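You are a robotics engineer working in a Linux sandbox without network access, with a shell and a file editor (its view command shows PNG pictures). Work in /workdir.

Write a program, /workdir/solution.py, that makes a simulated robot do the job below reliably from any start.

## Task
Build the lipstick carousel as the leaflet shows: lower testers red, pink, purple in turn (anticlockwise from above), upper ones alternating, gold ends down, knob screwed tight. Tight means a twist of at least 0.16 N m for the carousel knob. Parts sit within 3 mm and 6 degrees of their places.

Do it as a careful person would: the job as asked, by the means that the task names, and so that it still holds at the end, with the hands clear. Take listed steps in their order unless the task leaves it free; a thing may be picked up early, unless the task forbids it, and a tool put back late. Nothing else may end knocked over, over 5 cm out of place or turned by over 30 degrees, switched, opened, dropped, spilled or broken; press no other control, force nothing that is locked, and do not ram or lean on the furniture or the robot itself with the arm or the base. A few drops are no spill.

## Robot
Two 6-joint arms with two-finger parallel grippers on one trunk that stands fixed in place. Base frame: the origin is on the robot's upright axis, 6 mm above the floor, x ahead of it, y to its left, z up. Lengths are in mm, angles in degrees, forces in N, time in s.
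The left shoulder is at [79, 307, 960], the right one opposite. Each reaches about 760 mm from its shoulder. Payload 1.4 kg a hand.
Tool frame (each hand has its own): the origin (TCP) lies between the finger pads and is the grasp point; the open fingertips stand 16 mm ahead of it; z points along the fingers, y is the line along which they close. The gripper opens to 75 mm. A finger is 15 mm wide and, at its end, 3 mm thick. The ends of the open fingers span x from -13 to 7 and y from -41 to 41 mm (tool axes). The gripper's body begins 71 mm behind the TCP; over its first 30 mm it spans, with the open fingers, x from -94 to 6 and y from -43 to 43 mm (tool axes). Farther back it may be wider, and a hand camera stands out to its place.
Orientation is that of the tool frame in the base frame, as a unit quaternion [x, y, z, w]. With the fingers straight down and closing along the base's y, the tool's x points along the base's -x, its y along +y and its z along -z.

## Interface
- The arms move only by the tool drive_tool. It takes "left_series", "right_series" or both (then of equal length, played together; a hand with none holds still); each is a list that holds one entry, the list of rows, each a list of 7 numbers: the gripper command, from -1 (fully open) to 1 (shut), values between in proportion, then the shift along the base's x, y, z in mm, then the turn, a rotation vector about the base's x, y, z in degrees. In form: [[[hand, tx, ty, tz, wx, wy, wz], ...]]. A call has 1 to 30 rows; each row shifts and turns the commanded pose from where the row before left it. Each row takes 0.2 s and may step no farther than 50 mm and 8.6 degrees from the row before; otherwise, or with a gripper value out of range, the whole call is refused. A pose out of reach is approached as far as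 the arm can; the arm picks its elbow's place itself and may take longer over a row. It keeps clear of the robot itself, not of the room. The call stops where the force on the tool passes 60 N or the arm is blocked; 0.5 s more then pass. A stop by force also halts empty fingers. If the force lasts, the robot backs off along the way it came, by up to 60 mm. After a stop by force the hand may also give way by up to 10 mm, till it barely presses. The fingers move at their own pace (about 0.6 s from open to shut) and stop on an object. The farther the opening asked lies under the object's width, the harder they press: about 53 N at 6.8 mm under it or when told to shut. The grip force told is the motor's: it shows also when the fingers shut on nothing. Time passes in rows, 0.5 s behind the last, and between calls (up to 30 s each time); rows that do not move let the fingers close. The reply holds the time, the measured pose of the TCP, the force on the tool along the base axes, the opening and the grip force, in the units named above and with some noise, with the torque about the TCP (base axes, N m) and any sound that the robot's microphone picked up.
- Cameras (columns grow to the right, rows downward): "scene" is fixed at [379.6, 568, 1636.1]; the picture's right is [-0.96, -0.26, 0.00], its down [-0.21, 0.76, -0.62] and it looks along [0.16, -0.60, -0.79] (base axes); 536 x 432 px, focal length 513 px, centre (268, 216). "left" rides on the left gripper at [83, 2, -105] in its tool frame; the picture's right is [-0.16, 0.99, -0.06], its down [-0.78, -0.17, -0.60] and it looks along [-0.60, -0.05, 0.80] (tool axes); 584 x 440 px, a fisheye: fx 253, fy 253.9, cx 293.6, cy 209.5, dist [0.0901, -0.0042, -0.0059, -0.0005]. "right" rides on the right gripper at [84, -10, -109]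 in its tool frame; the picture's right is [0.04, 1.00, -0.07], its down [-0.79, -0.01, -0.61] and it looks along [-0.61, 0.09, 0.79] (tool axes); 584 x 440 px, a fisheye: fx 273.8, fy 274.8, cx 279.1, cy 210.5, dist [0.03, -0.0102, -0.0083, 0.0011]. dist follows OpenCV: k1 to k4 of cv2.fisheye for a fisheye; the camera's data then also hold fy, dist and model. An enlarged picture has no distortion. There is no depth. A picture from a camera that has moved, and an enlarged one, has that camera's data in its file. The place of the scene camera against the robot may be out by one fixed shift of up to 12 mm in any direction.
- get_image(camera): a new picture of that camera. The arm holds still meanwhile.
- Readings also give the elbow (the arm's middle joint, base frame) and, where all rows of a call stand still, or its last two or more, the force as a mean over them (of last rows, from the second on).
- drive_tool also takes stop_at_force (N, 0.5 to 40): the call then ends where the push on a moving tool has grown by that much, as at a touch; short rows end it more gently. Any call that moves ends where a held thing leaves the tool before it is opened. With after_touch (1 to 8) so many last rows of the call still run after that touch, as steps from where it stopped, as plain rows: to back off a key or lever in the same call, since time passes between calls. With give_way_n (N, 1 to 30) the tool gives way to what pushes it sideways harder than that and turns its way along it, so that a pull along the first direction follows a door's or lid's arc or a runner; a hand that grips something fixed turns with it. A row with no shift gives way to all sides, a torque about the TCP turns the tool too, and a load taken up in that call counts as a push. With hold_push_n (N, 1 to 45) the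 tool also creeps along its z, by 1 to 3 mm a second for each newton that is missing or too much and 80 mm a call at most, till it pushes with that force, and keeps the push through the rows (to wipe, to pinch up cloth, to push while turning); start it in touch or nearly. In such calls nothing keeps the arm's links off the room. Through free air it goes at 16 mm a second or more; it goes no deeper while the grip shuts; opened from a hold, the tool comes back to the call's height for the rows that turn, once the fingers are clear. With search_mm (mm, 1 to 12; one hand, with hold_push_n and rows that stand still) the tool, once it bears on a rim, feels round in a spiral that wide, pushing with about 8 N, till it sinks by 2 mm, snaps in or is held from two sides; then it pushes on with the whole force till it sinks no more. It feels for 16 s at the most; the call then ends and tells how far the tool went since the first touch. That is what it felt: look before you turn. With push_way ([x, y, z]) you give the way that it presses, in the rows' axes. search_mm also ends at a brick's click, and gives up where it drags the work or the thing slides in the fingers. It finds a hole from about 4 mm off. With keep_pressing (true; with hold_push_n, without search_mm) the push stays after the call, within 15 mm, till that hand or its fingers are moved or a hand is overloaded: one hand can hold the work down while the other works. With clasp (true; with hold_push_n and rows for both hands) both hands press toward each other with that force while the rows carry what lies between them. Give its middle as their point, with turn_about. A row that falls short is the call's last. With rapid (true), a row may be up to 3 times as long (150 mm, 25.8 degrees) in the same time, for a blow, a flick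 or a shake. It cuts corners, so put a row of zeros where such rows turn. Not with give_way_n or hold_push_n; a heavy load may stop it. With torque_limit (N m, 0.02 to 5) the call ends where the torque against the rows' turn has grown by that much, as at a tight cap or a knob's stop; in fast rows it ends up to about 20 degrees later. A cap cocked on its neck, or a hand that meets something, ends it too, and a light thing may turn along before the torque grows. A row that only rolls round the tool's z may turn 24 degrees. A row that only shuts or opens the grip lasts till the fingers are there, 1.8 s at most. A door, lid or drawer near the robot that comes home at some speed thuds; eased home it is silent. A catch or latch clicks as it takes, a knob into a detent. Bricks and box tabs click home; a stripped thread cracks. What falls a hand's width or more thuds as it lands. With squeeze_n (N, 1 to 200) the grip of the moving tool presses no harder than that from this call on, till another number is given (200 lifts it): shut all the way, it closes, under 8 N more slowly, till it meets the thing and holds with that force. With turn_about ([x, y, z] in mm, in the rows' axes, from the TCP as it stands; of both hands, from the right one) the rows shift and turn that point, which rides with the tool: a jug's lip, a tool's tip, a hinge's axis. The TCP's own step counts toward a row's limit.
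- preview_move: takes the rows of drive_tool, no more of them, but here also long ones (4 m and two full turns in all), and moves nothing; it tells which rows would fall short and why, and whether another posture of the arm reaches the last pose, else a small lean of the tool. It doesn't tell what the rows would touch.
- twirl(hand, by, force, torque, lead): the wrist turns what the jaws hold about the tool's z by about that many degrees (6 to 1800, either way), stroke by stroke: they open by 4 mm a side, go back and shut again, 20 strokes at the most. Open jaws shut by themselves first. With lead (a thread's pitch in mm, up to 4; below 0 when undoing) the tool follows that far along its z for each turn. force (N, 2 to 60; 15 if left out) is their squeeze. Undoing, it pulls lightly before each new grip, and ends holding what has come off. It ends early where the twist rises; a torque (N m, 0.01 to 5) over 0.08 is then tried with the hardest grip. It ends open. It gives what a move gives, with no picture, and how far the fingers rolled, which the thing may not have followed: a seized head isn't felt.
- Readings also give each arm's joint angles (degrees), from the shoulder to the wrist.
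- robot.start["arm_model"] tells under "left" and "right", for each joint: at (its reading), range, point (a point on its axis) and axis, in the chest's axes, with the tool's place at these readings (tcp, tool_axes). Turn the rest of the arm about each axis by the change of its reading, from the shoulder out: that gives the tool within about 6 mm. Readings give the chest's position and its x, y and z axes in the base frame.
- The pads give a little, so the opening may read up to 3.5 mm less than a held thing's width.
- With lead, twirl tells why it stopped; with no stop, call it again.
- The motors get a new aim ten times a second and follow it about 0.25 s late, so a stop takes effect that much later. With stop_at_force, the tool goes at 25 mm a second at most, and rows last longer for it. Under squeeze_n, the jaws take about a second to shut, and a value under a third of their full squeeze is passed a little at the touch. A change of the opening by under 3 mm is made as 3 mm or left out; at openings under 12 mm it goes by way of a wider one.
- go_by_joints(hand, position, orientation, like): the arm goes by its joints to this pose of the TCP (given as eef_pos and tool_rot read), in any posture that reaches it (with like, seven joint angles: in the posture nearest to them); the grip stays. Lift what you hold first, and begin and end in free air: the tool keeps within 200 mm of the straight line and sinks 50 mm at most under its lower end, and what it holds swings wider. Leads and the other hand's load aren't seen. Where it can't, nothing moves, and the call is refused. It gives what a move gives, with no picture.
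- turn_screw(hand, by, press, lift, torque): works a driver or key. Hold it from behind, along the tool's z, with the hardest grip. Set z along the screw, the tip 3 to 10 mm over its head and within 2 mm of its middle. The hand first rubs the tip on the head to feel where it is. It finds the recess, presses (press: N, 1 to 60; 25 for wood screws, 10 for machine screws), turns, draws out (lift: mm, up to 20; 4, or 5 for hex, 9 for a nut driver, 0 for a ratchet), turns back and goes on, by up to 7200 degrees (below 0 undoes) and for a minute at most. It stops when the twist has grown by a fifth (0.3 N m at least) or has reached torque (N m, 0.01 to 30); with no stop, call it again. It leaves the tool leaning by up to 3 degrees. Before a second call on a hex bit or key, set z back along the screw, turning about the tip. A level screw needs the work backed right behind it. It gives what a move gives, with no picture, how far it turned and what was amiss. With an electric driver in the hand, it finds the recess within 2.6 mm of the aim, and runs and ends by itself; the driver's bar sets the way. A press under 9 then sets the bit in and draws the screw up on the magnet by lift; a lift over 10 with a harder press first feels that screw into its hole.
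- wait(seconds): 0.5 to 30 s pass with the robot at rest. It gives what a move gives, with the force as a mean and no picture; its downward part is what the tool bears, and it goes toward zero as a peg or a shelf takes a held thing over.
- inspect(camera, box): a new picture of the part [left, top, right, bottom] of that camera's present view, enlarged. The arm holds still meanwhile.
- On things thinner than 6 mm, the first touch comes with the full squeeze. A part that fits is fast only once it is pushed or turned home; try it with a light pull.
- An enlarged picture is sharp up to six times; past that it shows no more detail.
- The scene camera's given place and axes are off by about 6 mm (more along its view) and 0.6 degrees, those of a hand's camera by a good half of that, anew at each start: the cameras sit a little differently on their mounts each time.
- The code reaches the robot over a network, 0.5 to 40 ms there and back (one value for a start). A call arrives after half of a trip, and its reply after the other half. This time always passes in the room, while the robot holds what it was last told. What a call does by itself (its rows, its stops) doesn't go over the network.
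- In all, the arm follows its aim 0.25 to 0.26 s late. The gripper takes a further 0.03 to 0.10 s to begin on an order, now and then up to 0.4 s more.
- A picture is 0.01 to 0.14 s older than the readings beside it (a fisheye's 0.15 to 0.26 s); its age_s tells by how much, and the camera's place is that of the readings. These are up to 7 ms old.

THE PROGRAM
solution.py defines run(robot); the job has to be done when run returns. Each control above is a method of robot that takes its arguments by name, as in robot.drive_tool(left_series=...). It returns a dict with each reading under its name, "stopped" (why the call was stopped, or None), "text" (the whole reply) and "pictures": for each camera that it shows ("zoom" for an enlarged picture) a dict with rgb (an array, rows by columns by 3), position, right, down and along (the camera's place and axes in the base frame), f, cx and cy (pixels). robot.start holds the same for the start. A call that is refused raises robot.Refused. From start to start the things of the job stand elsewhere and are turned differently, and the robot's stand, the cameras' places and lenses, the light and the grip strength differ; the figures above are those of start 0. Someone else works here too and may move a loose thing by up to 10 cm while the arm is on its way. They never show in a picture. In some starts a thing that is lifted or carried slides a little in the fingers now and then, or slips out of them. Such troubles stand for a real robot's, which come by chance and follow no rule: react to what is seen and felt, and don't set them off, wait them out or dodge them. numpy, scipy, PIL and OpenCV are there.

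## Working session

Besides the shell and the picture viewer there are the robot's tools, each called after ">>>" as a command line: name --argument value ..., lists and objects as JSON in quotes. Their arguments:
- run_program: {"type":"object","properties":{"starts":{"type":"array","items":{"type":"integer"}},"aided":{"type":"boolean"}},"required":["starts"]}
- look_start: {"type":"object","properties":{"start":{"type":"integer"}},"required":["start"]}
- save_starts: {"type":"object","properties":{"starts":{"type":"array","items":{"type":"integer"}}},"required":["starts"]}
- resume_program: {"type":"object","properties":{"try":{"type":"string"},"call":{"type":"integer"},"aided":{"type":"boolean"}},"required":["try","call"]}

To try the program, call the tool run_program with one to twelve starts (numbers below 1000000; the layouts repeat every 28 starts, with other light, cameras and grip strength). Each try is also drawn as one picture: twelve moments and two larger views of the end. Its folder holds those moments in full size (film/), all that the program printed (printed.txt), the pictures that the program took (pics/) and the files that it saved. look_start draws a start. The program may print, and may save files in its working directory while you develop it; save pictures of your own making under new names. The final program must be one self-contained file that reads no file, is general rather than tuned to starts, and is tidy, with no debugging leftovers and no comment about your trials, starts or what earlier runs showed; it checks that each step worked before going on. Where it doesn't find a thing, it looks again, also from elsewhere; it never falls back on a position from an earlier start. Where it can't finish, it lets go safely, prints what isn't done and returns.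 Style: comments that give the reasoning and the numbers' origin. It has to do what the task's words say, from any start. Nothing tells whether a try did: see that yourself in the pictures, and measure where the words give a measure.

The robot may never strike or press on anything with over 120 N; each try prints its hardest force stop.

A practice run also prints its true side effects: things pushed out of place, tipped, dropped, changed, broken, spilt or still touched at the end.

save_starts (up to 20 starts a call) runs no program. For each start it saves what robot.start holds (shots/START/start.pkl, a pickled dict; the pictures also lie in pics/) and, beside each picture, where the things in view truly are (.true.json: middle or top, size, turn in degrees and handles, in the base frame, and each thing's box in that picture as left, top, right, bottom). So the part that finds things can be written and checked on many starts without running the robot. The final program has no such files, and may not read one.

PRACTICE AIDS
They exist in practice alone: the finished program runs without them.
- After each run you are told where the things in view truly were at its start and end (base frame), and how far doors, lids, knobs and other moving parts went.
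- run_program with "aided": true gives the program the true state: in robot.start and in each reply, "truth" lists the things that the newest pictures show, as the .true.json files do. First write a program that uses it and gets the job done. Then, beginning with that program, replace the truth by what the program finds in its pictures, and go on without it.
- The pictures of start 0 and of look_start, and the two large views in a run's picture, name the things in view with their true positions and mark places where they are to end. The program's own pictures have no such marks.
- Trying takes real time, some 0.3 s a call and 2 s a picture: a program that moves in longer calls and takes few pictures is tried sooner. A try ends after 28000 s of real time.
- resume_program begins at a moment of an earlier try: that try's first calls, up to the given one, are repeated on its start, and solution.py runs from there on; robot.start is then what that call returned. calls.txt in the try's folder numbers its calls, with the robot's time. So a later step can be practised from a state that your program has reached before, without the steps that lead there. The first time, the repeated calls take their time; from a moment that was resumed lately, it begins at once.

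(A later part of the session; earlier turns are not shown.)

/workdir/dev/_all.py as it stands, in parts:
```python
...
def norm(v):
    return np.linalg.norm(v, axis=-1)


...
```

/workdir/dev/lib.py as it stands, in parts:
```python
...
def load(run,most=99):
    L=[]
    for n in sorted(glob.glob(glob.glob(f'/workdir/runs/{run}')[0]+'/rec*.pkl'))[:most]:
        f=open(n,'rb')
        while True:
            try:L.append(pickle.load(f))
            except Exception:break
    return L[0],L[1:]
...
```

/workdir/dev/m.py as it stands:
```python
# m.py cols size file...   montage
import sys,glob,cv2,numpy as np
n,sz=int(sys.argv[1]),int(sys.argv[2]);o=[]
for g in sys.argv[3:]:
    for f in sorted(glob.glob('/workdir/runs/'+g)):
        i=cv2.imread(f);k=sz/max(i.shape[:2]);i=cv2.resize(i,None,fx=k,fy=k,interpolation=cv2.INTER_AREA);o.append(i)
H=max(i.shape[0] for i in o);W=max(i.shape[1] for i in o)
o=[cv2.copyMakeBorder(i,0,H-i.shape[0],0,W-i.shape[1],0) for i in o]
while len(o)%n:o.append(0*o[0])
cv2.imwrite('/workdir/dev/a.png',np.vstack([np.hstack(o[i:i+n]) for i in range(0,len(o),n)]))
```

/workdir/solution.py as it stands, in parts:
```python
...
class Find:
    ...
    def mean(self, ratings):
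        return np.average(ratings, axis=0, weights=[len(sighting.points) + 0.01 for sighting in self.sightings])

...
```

```bash
cd /workdir; cat dev/drums.py; python dev/drums.py '059_*'; cat src/85_knob.py; ls runs/059_start165 runs/059_start165/film
```

```text
# drums.py glob...: the last close picture of the drum of each run, turned upright
import sys,glob,json,cv2,numpy as np
o=[]
for g in sys.argv[1:]:
  for d in sorted(glob.glob('/workdir/runs/'+g)):
    for f in sorted(glob.glob(d+'/pics/*zoom.json'),key=lambda f:-int(f.split('/')[-1].split('_')[0])):
        c=json.load(open(f))
        if abs(c['right'][2])<0.3 and c['down'][2]>0.9 and c['f']>300: break
    im=np.ascontiguousarray(cv2.resize(cv2.imread(f[:-4]+'png'),(240,240),interpolation=cv2.INTER_AREA)[::-1,::-1])
    cv2.putText(im,d.split('start')[1],(3,20),0,0.7,(0,255,255),2);o.append(im)
while len(o)%4:o.append(0*o[0])
cv2.imwrite('/workdir/dev/a.png',np.vstack([np.hstack(o[i:i+4]) for i in range(0,len(o),4)]))
# --------------------------------------------------------------------------
# The knob
# --------------------------------------------------------------------------

TIGHT = 0.23            # N m: the task's 0.16, and the 0.07 that friction may show on a free knob
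STIFF_STEPS = 36        # the knob seats within 10 steps of 2 degrees; what stays stiff far longer is the foot, slipping
HOLD_DOWN = 18.0        # each hand's push; from 25 N on the wrist gives so far that the robot takes it as blocked
RIM = (61.0, 10.3)      # radius and height of the strip of the foot that fingertips reach under the plate


class Screwer(Fitter):
    """Screws the knob on.  No hand reaches it from straight above, so a tilted hand swings round it."""

    def __init__(self, bench):
        super().__init__(bench)
        self.gap, self.gaps = 9.0, []       # between the knob and the drum: as last seen, and before each stroke
        self.twist, self.stiff_steps = 0.0, 0

    def sweep(self, arm, pose_at, most):
        """The headings, clockwise and 6 degrees apart, of the widest swing round the knob within reach."""
        ahead = bearing(self.foot.pose.p - arm.kin.shoulder)
        ends = []
        for sign in (1, -1):
            swing = 0
            while swing < most and arm.posture_for(pose_at(ahead + sign * (swing + 12)))[1] < 0.3:
                swing += 6
            ends.append(ahead + sign * swing)
        return np.arange(ends[0], ends[1] - 1, -6)

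    def start_knob(self, arm):
        """Sets the knob on the thread and gives it a first turn."""
        self.way_onto(arm, self.foot.top)
        headings = self.sweep(arm, lambda heading: carrying(arm.hold, self.foot.top, heading), 54)
        # Of the two ends, the one toward the onlooker is cut short: it would look along the same line, and be near.
        ahead = bearing(self.foot.pose.p - arm.kin.shoulder)
        headings = headings[(headings - ahead) * arm.sign > -25]
        headings = headings[headings - ahead < 25]
        tip = self.enter(arm, self.stack[-1], self.foot.top, 2.0, headings[0])      # the thread takes from 2.4 mm on
        poses = [carrying(arm.hold, tip - 4 * UP, heading) for heading in (headings[0], *headings)]
        arm.bear(poses, [2.0] * len(poses))
        if not self.caught(arm, poses[-1]):
            raise Trouble("the knob has not caught its thread")

    def caught(self, arm, pose):
        """Whether a light pull from a pose fails to lift the held knob; if so, it is mounted and let go."""
        knob, low = arm.held, arm.held.pose.p[2]
        arm.bear([pose] * 4, [0, -1.5, -3, -3])     # the carousel weighs 6 N; a free hand rises by 12 mm
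        note(' pull', knob.pose.p[2] - low, arm.force)  #D
        if knob.pose.p[2] > low + 6:
            return False
        arm.bear([pose] * 2, [-1.5, 0])
        arm.held, knob.pose = None, Pose(self.foot.top - 4 * UP)
        self.stack.append(knob)
        arm.set_fingers(width_of(knob) + SLACK)
        return True

    def sight_knob(self, arm, knob):
        """Also measures the gap between the knob and the drum."""
        drum = self.stack[-2]
        views, beliefs = [arm.look(ball(drum.top, 40))], {part: Belief(part.pose, 2, 1, 0.3) for part in (knob, drum)}
        try:
            twins = measure(views, beliefs, self.bench.parts)
        except Lost:        # the upper testers may have turned in front of the drum
            twins = measure(views, {knob: beliefs[knob]}, self.bench.parts)
        self.shift_stack(twins[knob].pose.p - knob.pose.p)
        for part, twin in twins.items():
            part.pose = Pose(twin.pose.p)
        self.gap = (knob.pose.p[2] - drum.top[2]) / knob.scale

    @contextlib.contextmanager
    def on_knob(self, arm, knob, swing, squeeze):
        """Grips the knob anew, and gives the poses of a stroke, 2 degrees apart; afterward it lets go."""
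        distance = norm((knob.pose.p - arm.kin.shoulder)[:2])
        tilt = np.interp(distance, (540, 620), (50, 60))        # a flatter hand reaches farther
        headings = self.sweep(arm, lambda heading: gripping(knob, heading, tilt), swing)
        grip = gripping(knob, headings[0], tilt)
        if norm(grip.out(FINGERTIP) - arm.pose.out(FINGERTIP)) > 15:
            arm.set_fingers(width_of(knob) + SLACK)
            Room(self.bench, arm).travel(backed(grip))
            self.sight_knob(arm, knob)
        present = heading_of(arm.pose.R)
        back = np.linspace(present, headings[0], int(abs(present - headings[0]) / 6.8) + 2)
        arm.follow([gripping(knob, heading, tilt) for heading in back[1:]], 14)
        self.close_on(arm, knob, gripping(knob, headings[0], tilt).out(FINGERTIP) - knob.top, self.sight_knob, squeeze)
        self.gaps.append(self.gap)
        note('STROKE', self.gap, squeeze, knob_truth())  #D
        try:
            yield [arm.pose.turned([0, 0, -angle], knob.pose.p) for angle in np.arange(0, np.ptp(headings) + 1, 2)]
        finally:
            arm.set_fingers(width_of(knob) + SLACK)

    def steer_by_plate(self, arm, pose, free=True):
        """Sights the large plate, and goes to a pose that is given from its middle; upward first."""
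        plate = self.plates()[0]
        view = arm.look(ball(plate.pose.p, plate.radius))
        twin = measure([view], {plate: self.mounted(plate, 1.3)}, self.bench.parts)[plate]
        self.spin_plate(plate, twin.pose.minus(plate.pose)[5])
        goal = pose.shifted(twin.pose.p)
        note(' pin miss', goal.p - arm.pose.p)  #D
        arm.follow([arm.pose.shifted(max(goal.p[2] - arm.pose.p[2], 0) * UP), goal], 5, free=free)

    @contextlib.contextmanager
    def at_rim(self, arm):
        """Brings the shut fingertips before the foot's rim, and gives their pose on it, from the plate's middle."""
        plate, options = self.plates()[0], []
        for (cost, heading), tilt, roll in itertools.product(self.headings(arm, plate.pose.p), (64, 60), (-90, 90)):
            place = self.foot.pose.p + plate.scale * (RIM[1] * UP - RIM[0] * level(heading))
            pose = pressing(place, heading, tilt, roll)
            options.append((cost - 0.2 * tilt, [backed(pose), pose], None))
        poses = Room(self.bench, arm, [self.foot, plate]).choose(options, 0)[1]
        if not poses:
            raise Trouble("the foot cannot be held")
        rim = poses[1].shifted(-plate.pose.p)
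        arm.set_fingers(0, squeeze_n=200)
        Room(self.bench, arm).travel(poses[0])
        try:
            self.steer_by_plate(arm, backed(rim, 14))
            yield rim
        finally:
            arm.follow([backed(arm.pose)], 6, free=False)

    def runs_free(self):
        """The knob meets the post's shoulder 2 mm over the drum; a free stroke takes it down by a third of a mm.

        Of three gaps the middle one counts, as a glint on the knob can spoil one.
        """
        now, before = np.median(self.gaps[-3:] or self.gap), np.median(self.gaps[-9:-6] or np.inf)
        return 3.5 < now < before - 0.5

    def gets_tight(self, arm, poses, rim, limit):
        """Makes a stroke step by step, feeling the twist after each, and ends it where the knob is tight.

        The loose foot would turn along at 0.05 N m, so the hand pushes down, and the other presses on the foot's rim.
        """
        self.steer_by_plate(arm.other, rim.shifted(2.5 * UP))
        self.steer_by_plate(arm.other, rim.shifted(-UP), free=False)
        ramp, rim, twists = np.linspace(0, HOLD_DOWN, 7), arm.other.pose, [0.0, 0.0]
        arm.other.bear([rim] * 7, ramp)
        arm.bear(poses[:1] * 7, ramp)
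        for pose in poses[1:]:
            arm.bear([pose], [HOLD_DOWN])
            twists.append(arm.torque[2] + np.cross(arm.pose.p - self.foot.top, arm.force)[2] / 1000)
            self.twist = max(np.mean(twists[-3:]), twists[-1] - 0.1)        # a single reading scatters by up to 0.1
            self.stiff_steps += self.twist > 0.6 * TIGHT
            if self.twist > limit or self.stiff_steps > STIFF_STEPS:
                break
        note(' TWISTS', np.array(twists[2:]), arm.force, arm.other.force)  #D
        arm.bear([pose] * 7, ramp[::-1])
        arm.other.bear([rim] * 7, ramp[::-1])
        return self.twist > limit

    def tighten(self, arm, knob):
        self.bench.retire(arm.other)
        while self.runs_free():
            with self.on_knob(arm, knob, 54, SQUEEZE) as poses:
                arm.bear(poses[3::3], [0.5] * len(poses))
        tights = []
        with self.at_rim(arm.other) as rim:
            # A poor grip can twist the fingers too, so a second one has to feel nearly as much.
            while tights[-2:] != [True, True] and len(tights) < 14 and self.stiff_steps <= STIFF_STEPS:
                with self.on_knob(arm, knob, 30, 200) as poses:
                    tights.append(self.gets_tight(arm, poses, rim, 0.8 * TIGHT if any(tights[-1:]) else TIGHT))
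        arm.follow([backed(arm.pose)])
        if tights[-2:] != [True, True]:
            raise Unfinished("the knob was not felt to be tight")
        if np.median(self.gaps[-3:]) > 4.5:
            raise Unfinished("the knob is tight, but not down")
        print(f"The carousel is built; the knob sits {self.gap:.1f} mm over the drum and holds {self.twist:.2f} N m.")


runs/059_start165:
calls.txt
film
film.png
pics
printed.txt
solution.py

runs/059_start165/film:
00_0s.png
01_39s.png
02_76s.png
03_144s.png
04_201s.png
05_284s.png
06_356s.png
07_494s.png
08_677s.png
09_835s.png
10_979s.png
11_1111s.png
```

View /workdir/dev/a.png

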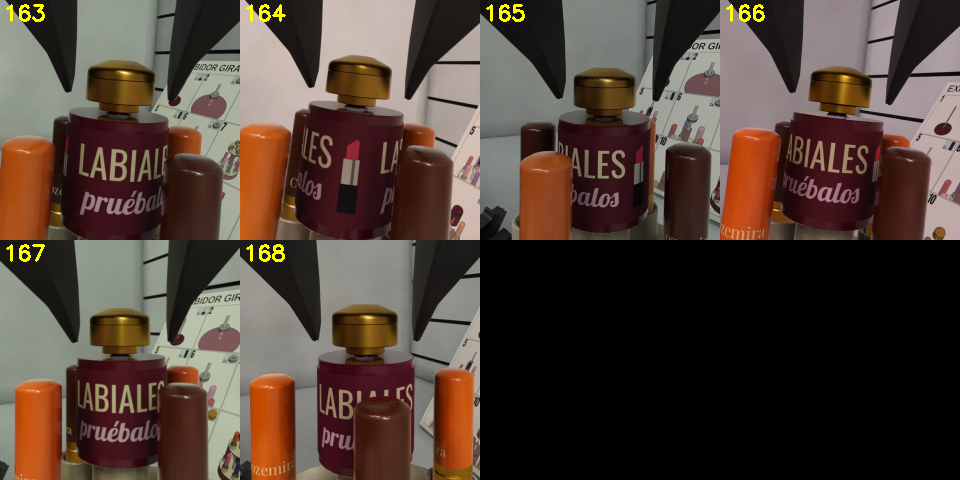

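>>> run_program --starts '[169,170,171,172]'

```text
start 169: the program ran to its end; ended at 1205 s after 914 calls; force stops 0; side effects: none; picture: runs/060_start169/film.png
truly, at the start (base frame, mm): carousel foot middle [523.0, 62.0, 860.0], turned -107.0 degrees; thrust ring middle [721.0, 48.0, 754.0], turned -93.0 degrees; thrust ring middle [529.0, 408.0, 754.0], turned -77.0 degrees; large carousel plate middle [601.0, 278.0, 768.0], turned -86.0 degrees; spacer tube middle [490.0, 386.0, 775.0], turned -63.0 degrees; small carousel plate middle [414.0, 221.0, 768.0], turned -90.0 degrees; sign drum middle [607.0, -80.0, 773.0], turned -83.0 degrees; red lipstick tester middle [511.0, -261.0, 789.0], turned 73.0 degrees; pink lipstick tester middle [520.0, -198.0, 789.0], turned -168.0 degrees; purple lipstick tester middle [430.0, -161.0, 789.0], turned -174.0 degrees; red lipstick tester middle [466.0, -132.0, 789.0], turned -132.0 degrees; pink lipstick tester middle [457.0, -195.0, 789.0], turned -146.0 degrees; purple lipstick tester middle [574.0, -265.0, 789.0], turned 109.0 degrees; orange lipstick tester middle [493.0, -165.0, 789.0], turned 58.0 degrees; brown lipstick tester middle [484.0, -228.0, 789.0], turned -40.0 degrees; orange lipstick tester middle [538.0, -294.0, 789.0], turned 70.0 degrees
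truly, at the end (base frame, mm): carousel foot middle [523.0, 61.0, 860.0], turned -108.0 degrees; thrust ring middle [523.0, 61.0, 772.0], turned -64.0 degrees; thrust ring middle [523.0, 60.0, 869.0], turned -101.0 degrees; large carousel plate middle [523.0, 60.0, 795.0], turned 125.0 degrees; spacer tube middle [522.0, 61.0, 839.0], turned -98.0 degrees; small carousel plate middle [523.0, 60.0, 892.0], turned 117.0 degrees; sign drum middle [523.0, 61.0, 933.0], turned -68.0 degrees; red lipstick tester middle [554.0, 17.0, 817.0], turned -161.0 degrees; pink lipstick tester middle [470.0, 56.0, 817.0], turned -163.0 degrees; purple lipstick tester middle [546.0, 108.0, 817.0], turned 69.0 degrees; red lipstick tester middle [493.0, 104.0, 817.0], turned 121.0 degrees; pink lipstick tester middle [576.0, 64.0, 817.0], turned 24.0 degrees; purple lipstick tester middle [501.0, 13.0, 817.0], turned -133.0 degrees; orange lipstick tester middle [564.0, 46.0, 913.0], turned -126.0 degrees; brown lipstick tester middle [537.0, 101.0, 913.0], turned -143.0 degrees; orange lipstick tester middle [483.0, 74.0, 913.0], turned 111.0 degrees
The carousel is built; the knob sits 1.6 mm over the drum and holds 0.27 N m.

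start 170: the program ran to its end; ended at 1105 s after 811 calls; force stops 0; side effects: none; picture: runs/060_start170/film.png
truly, at the start (base frame, mm): carousel foot middle [503.0, 19.0, 848.0], turned -93.0 degrees; thrust ring middle [667.0, 116.0, 751.0], turned -97.0 degrees; thrust ring middle [613.0, 353.0, 751.0], turned -111.0 degrees; large carousel plate middle [468.0, 250.0, 764.0], turned -94.0 degrees; spacer tube middle [528.0, 338.0, 770.0], turned -60.0 degrees; small carousel plate middle [620.0, 257.0, 764.0], turned -70.0 degrees; sign drum middle [636.0, -178.0, 768.0], turned -78.0 degrees; red lipstick tester middle [446.0, -219.0, 783.0], turned -154.0 degrees; pink lipstick tester middle [493.0, -186.0, 783.0], turned 86.0 degrees; purple lipstick tester middle [461.0, -103.0, 783.0], turned 140.0 degrees; red lipstick tester middle [504.0, -108.0, 783.0], turned -50.0 degrees; pink lipstick tester middle [456.0, -141.0, 783.0], turned -81.0 degrees; purple lipstick tester middle [483.0, -263.0, 783.0], turned 169.0 degrees; orange lipstick tester middle [499.0, -147.0, 783.0], turned 123.0 degrees; brown lipstick tester middle [451.0, -180.0, 783.0], turned 27.0 degrees; orange lipstick tester middle [440.0, -257.0, 783.0], turned 31.0 degrees
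truly, at the end (base frame, mm): carousel foot middle [502.0, 18.0, 848.0], turned -94.0 degrees; thrust ring middle [502.0, 18.0, 856.0], turned 56.0 degrees; large carousel plate middle [502.0, 18.0, 789.0], turned 164.0 degrees; spacer tube middle [502.0, 18.0, 828.0], turned -16.0 degrees; small carousel plate middle [502.0, 18.0, 877.0], turned 121.0 degrees; sign drum middle [502.0, 18.0, 915.0], turned -54.0 degrees; red lipstick tester middle [456.0, 32.0, 808.0], turned 151.0 degrees; pink lipstick tester middle [467.0, -15.0, 808.0], turned 157.0 degrees; purple lipstick tester middle [513.0, -28.0, 808.0], turned -157.0 degrees; red lipstick tester middle [548.0, 4.0, 808.0], turned 83.0 degrees; pink lipstick tester middle [538.0, 51.0, 808.0], turned 152.0 degrees; purple lipstick tester middle [491.0, 66.0, 808.0], turned 128.0 degrees; orange lipstick tester middle [465.0, 28.0, 896.0], turned 141.0 degrees; brown lipstick tester middle [512.0, 56.0, 896.0], turned -92.0 degrees; orange lipstick tester middle [541.0, 8.0, 896.0], turned -160.0 degrees; brown lipstick tester middle [493.0, -19.0, 896.0], turned 78.0 degrees
The carousel is built; the knob sits 1.6 mm over the drum and holds 0.28 N m.

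start 171: the program ran to its end; ended at 1163 s after 854 calls; force stops 0; side effects: none; picture: runs/060_start171/film.png
truly, at the start (base frame, mm): carousel foot middle [559.0, 2.0, 854.0], turned -71.0 degrees; thrust ring middle [668.0, -50.0, 748.0], turned -101.0 degrees; thrust ring middle [641.0, 275.0, 748.0], turned -103.0 degrees; large carousel plate middle [673.0, 177.0, 762.0], turned -115.0 degrees; spacer tube middle [488.0, 301.0, 769.0], turned -116.0 degrees; small carousel plate middle [485.0, 195.0, 762.0], turned -103.0 degrees; sign drum middle [656.0, -201.0, 767.0], turned -92.0 degrees; red lipstick tester middle [455.0, -319.0, 783.0], turned -157.0 degrees; pink lipstick tester middle [508.0, -283.0, 783.0], turned 96.0 degrees; purple lipstick tester middle [473.0, -192.0, 783.0], turned -40.0 degrees; red lipstick tester middle [519.0, -198.0, 783.0], turned -98.0 degrees; pink lipstick tester middle [467.0, -234.0, 783.0], turned -175.0 degrees; purple lipstick tester middle [496.0, -368.0, 783.0], turned -93.0 degrees; orange lipstick tester middle [513.0, -241.0, 783.0], turned 132.0 degrees; brown lipstick tester middle [461.0, -277.0, 783.0], turned 177.0 degrees; orange lipstick tester middle [449.0, -362.0, 783.0], turned -47.0 degrees
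truly, at the end (base frame, mm): carousel foot middle [559.0, 2.0, 854.0], turned -71.0 degrees; thrust ring middle [560.0, 3.0, 863.0], turned -110.0 degrees; thrust ring middle [559.0, 3.0, 766.0], turned -147.0 degrees; large carousel plate middle [560.0, 2.0, 789.0], turned 113.0 degrees; spacer tube middle [559.0, 2.0, 833.0], turned -146.0 degrees; small carousel plate middle [560.0, 2.0, 886.0], turned 144.0 degrees; sign drum middle [560.0, 2.0, 928.0], turned -56.0 degrees; red lipstick tester middle [540.0, 51.0, 811.0], turned 101.0 degrees; pink lipstick tester middle [507.0, 9.0, 811.0], turned 113.0 degrees; purple lipstick tester middle [593.0, 44.0, 811.0], turned -146.0 degrees; red lipstick tester middle [580.0, -47.0, 811.0], turned -2.0 degrees; pink lipstick tester middle [613.0, -5.0, 811.0], turned -10.0 degrees; purple lipstick tester middle [528.0, -40.0, 811.0], turned -14.0 degrees; orange lipstick tester middle [518.0, -5.0, 907.0], turned 156.0 degrees; brown lipstick tester middle [554.0, 45.0, 907.0], turned 110.0 degrees; orange lipstick tester middle [603.0, 8.0, 907.0], turned -161.0 degrees
The carousel is built; the knob sits 1.8 mm over the drum and holds 0.21 N m.

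start 172: the program ran to its end; ended at 1238 s after 918 calls; force stops 0; side effects: none; picture: runs/060_start172/film.png
truly, at the start (base frame, mm): carousel foot middle [501.0, -6.0, 860.0], turned -83.0 degrees; thrust ring middle [664.0, 50.0, 748.0], turned -90.0 degrees; thrust ring middle [607.0, 351.0, 748.0], turned -60.0 degrees; large carousel plate middle [625.0, 235.0, 763.0], turned -91.0 degrees; spacer tube middle [538.0, 321.0, 770.0], turned -87.0 degrees; small carousel plate middle [432.0, 227.0, 763.0], turned -89.0 degrees; sign drum middle [589.0, -202.0, 768.0], turned -74.0 degrees; red lipstick tester middle [446.0, -284.0, 785.0], turned -175.0 degrees; pink lipstick tester middle [495.0, -238.0, 785.0], turned -171.0 degrees; purple lipstick tester middle [444.0, -149.0, 785.0], turned 0.0 degrees; red lipstick tester middle [493.0, -148.0, 785.0], turned -155.0 degrees; pink lipstick tester middle [445.0, -194.0, 785.0], turned -152.0 degrees; purple lipstick tester middle [497.0, -328.0, 785.0], turned 179.0 degrees; orange lipstick tester middle [494.0, -193.0, 785.0], turned 114.0 degrees; brown lipstick tester middle [445.0, -239.0, 785.0], turned -62.0 degrees; orange lipstick tester middle [447.0, -329.0, 785.0], turned 145.0 degrees
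truly, at the end (base frame, mm): carousel foot middle [501.0, -7.0, 860.0], turned -84.0 degrees; thrust ring middle [501.0, -7.0, 869.0], turned -99.0 degrees; thrust ring middle [501.0, -7.0, 768.0], turned -52.0 degrees; large carousel plate middle [501.0, -7.0, 792.0], turned 128.0 degrees; spacer tube middle [501.0, -7.0, 838.0], turned -124.0 degrees; small carousel plate middle [501.0, -7.0, 894.0], turned 114.0 degrees; sign drum middle [501.0, -7.0, 938.0], turned -50.0 degrees; red lipstick tester middle [467.0, 38.0, 814.0], turned 91.0 degrees; pink lipstick tester middle [446.0, -14.0, 814.0], turned -158.0 degrees; purple lipstick tester middle [522.0, 45.0, 814.0], turned -108.0 degrees; red lipstick tester middle [535.0, -51.0, 814.0], turned -67.0 degrees; pink lipstick tester middle [556.0, 1.0, 814.0], turned 4.0 degrees; purple lipstick tester middle [480.0, -58.0, 814.0], turned -64.0 degrees; orange lipstick tester middle [458.0, 8.0, 916.0], turned 137.0 degrees; brown lipstick tester middle [518.0, 34.0, 916.0], turned -169.0 degrees; orange lipstick tester middle [543.0, -24.0, 916.0], turned -33.0 degrees
The carousel is built; the knob sits 1.8 mm over the drum and holds 0.28 N m.
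```

```bash
cd /workdir; cmp solution.py final_v5.py && cmp solution.py runs/060_start172/solution.py && cmp solution.py runs/059_start163/solution.py && echo same file
python - <<'E'
import numpy as np
# true end positions as the run replies gave them: foot, large plate (x,y,z end,z start), then red,pink,purple,red,pink,purple
D={163:((521,-6),(522,-6,785,757),[(482,31),(470,-22),(535,47),(562,-44),(574,9),(509,-60)]),
164:((516,75),(516,74,778,751),[(484,117),(463,67),(496,26),(548,32),(569,81),(537,123)]),
165:((536,-76),(536,-77,787,761),[(523,-29),(487,-65),(572,-41),(549,-126),(585,-90),(500,-113)]),
166:((560,28),(561,27,775,749),[(543,74),(512,34),(529,-12),(579,-20),(610,20),(592,66)]),
167:((566,-21),(566,-21,773,748),[(521,-3),(528,-51),(573,-69),(611,-40),(604,8),(560,27)]),
168:((533,-36),(533,-36,780,753),[(486,-13),(490,-66),(537,-89),(581,-60),(578,-7),(530,17)]),
169:((523,61),(523,60,795,768),[(554,17),(470,56),(546,108),(493,104),(576,64),(501,13)]),
170:((502,18),(502,18,789,764),[(456,32),(467,-15),(513,-28),(548,4),(538,51),(491,66)]),
171:((559,2),(560,2,789,762),[(540,51),(507,9),(593,44),(580,-47),(613,-5),(528,-40)]),
172:((501,-7),(501,-7,792,763),[(467,38),(446,-14),(522,45),(535,-51),(556,1),(480,-58)])}
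for s,(f,p,t) in D.items():
    d=np.array(t)-p[:2];a=np.degrees(np.arctan2(d[:,1],d[:,0]));a=(a-a[0])%360;r=np.hypot(*d.T)
    print(s,[('red','pink','purple')[i%3] for i in np.argsort(a)],'radius spread %.1f'%np.ptp(r),'plate rise %d, seat+ring %.1f'%(p[2]-p[3],27*r.mean()/52.2))
E
python dev/drums.py '060_*'; cp dev/a.png dev/b.png; python dev/m.py 5 380 '059_*/film/11_*' '060_*/film/11_*'; grep -n "start [0-9]\|trial run\|open(\|pickle\|truth\"" solution.py | head; grep -ci "thud\|heard" runs/059_start164/calls.txt
```

```text
same file
163 ['red', 'pink', 'purple', 'red', 'pink', 'purple'] radius spread 1.4 plate rise 28, seat+ring 28.3
164 ['red', 'pink', 'purple', 'red', 'pink', 'purple'] radius spread 1.6 plate rise 27, seat+ring 27.5
165 ['red', 'pink', 'purple', 'red', 'pink', 'purple'] radius spread 1.2 plate rise 26, seat+ring 26.2
166 ['red', 'pink', 'purple', 'red', 'pink', 'purple'] radius spread 1.0 plate rise 26, seat+ring 25.9
167 ['red', 'pink', 'purple', 'red', 'pink', 'purple'] radius spread 1.0 plate rise 25, seat+ring 25.0
168 ['red', 'pink', 'purple', 'red', 'pink', 'purple'] radius spread 1.3 plate rise 27, seat+ring 27.4
169 ['red', 'pink', 'purple', 'red', 'pink', 'purple'] radius spread 1.4 plate rise 27, seat+ring 27.4
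170 ['red', 'pink', 'purple', 'red', 'pink', 'purple'] radius spread 1.9 plate rise 25, seat+ring 25.0
171 ['red', 'pink', 'purple', 'red', 'pink', 'purple'] radius spread 0.7 plate rise 27, seat+ring 27.5
172 ['red', 'pink', 'purple', 'red', 'pink', 'purple'] radius spread 1.2 plate rise 29, seat+ring 28.8
0
```

View /workdir/dev/b.png

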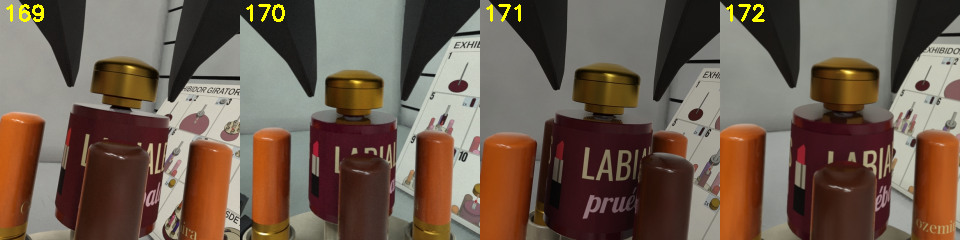

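View /workdir/dev/a.png

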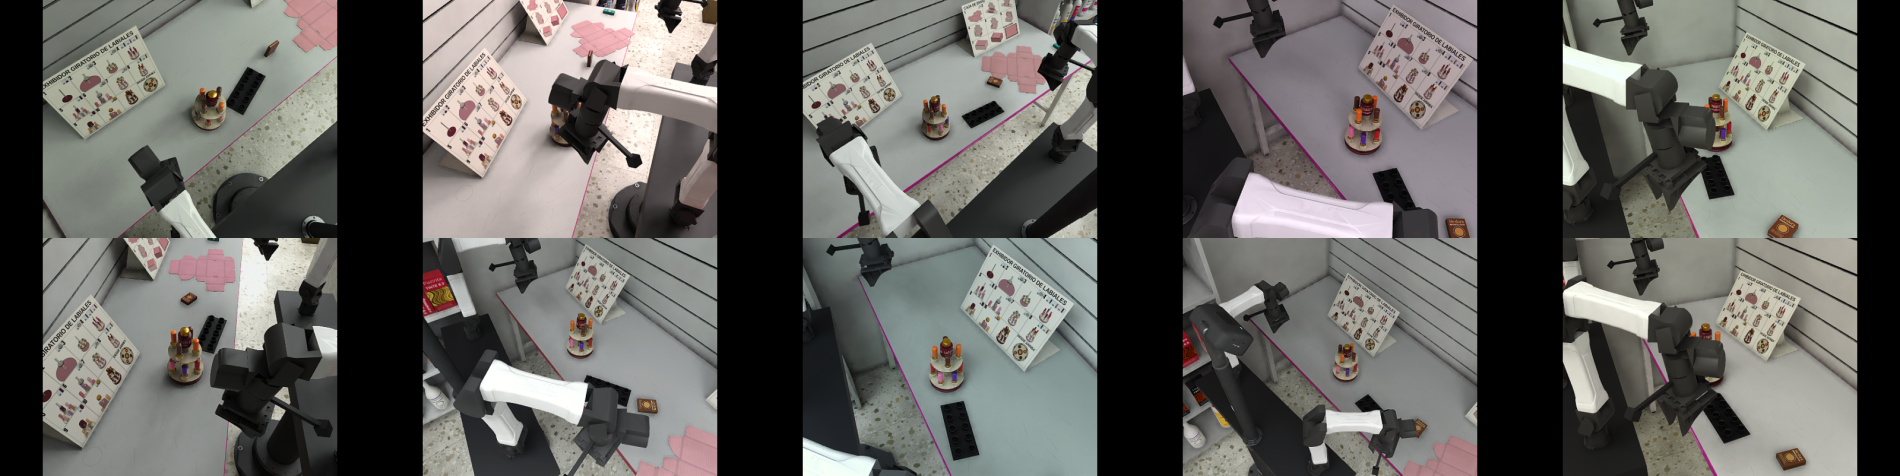

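View /workdir/runs/059_start164/film.png

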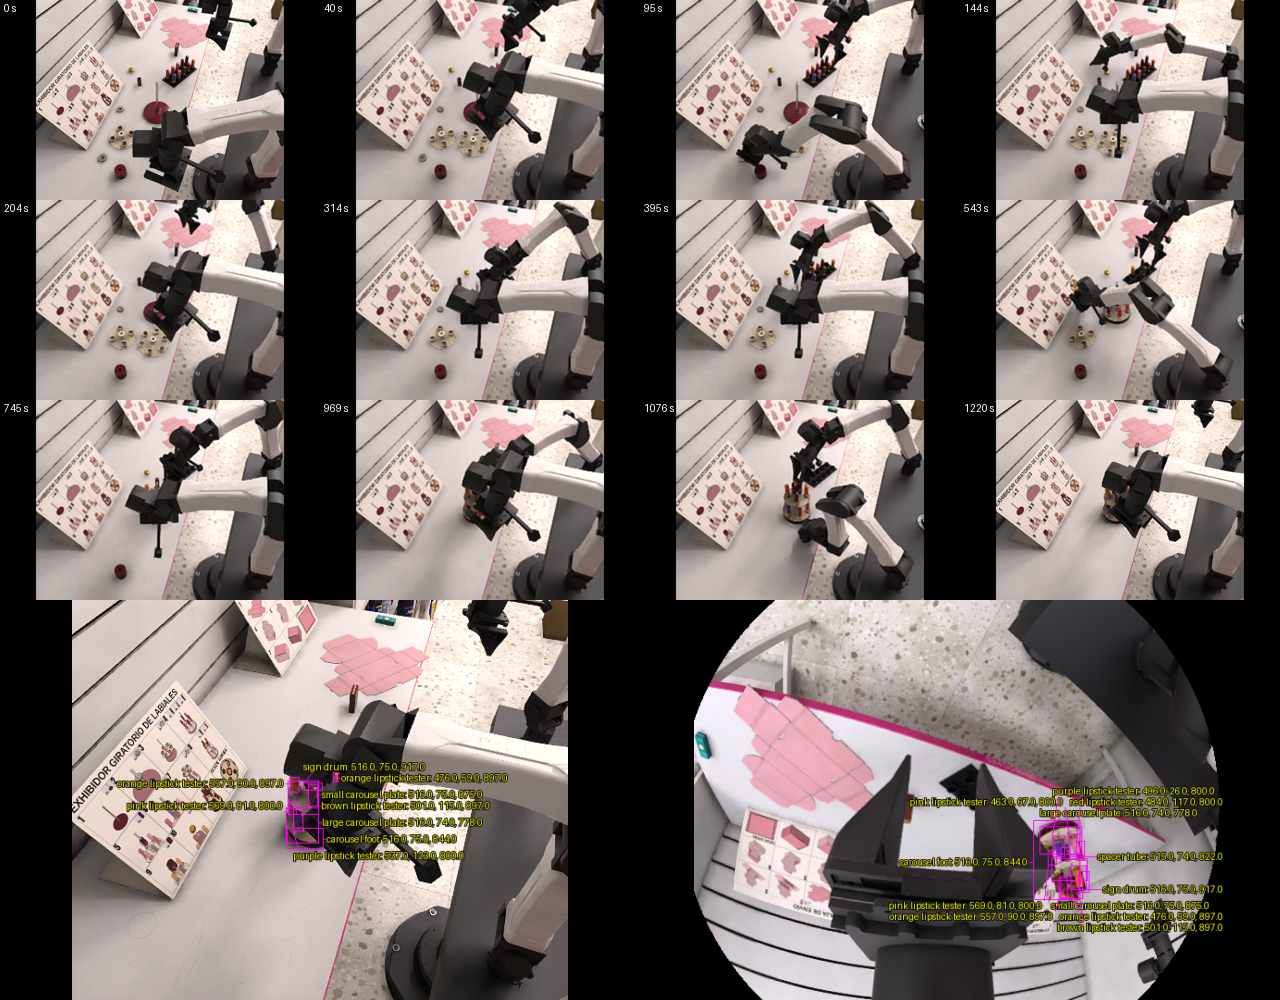

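```bash
cd /workdir; python - <<'E'
import glob,json,cv2,numpy as np
o=[]
for run,P in (('059_start168',(533,-36,905)),('060_start169',(523,61,920)),('060_start172',(501,-7,922))):
    fs=sorted(glob.glob(f'runs/{run}/pics/*zoom.json'),key=lambda f:-int(f.split('/')[-1].split('_')[0]));row=[]
    for side in (1,-1):
        for f in fs:
            c=json.load(open(f));d=np.array(P)-c['position']
            if -d[1]*side>0 and d@c['along']/np.linalg.norm(d)>0.97:break
        im=np.ascontiguousarray(cv2.resize(cv2.imread(f[:-4]+'png'),(330,330))[::-1,::-1]);cv2.putText(im,run[-3:]+' '+f.split('/')[-1][:3],(3,20),0,0.7,(0,255,255),2);row.append(im)
    o.append(np.vstack(row))
cv2.imwrite('dev/a.png',np.hstack(o))
E
```

```text
(no output)
```

View /workdir/dev/a.png

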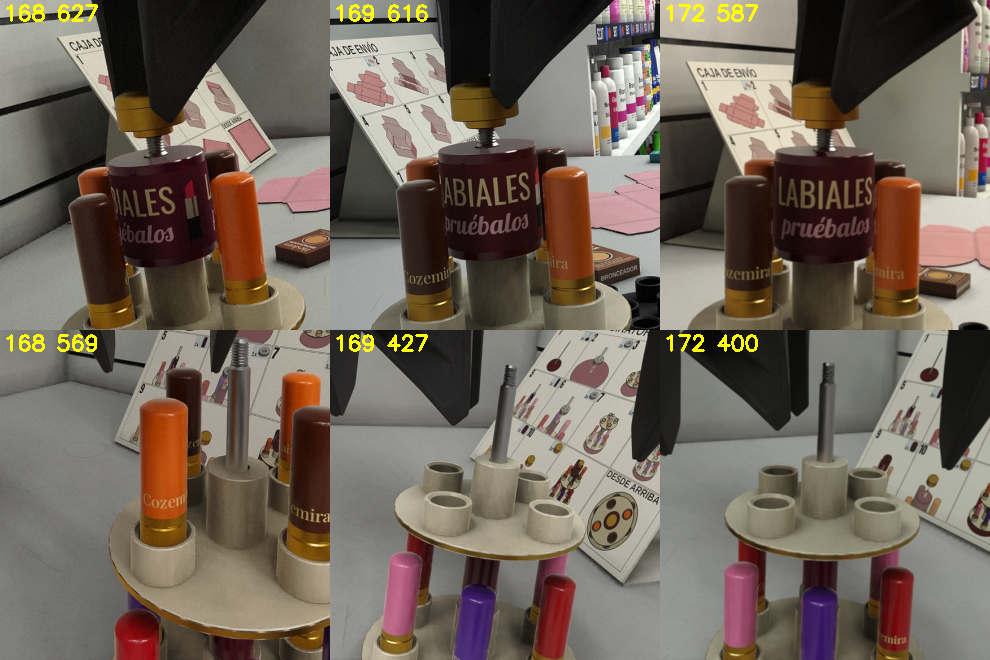

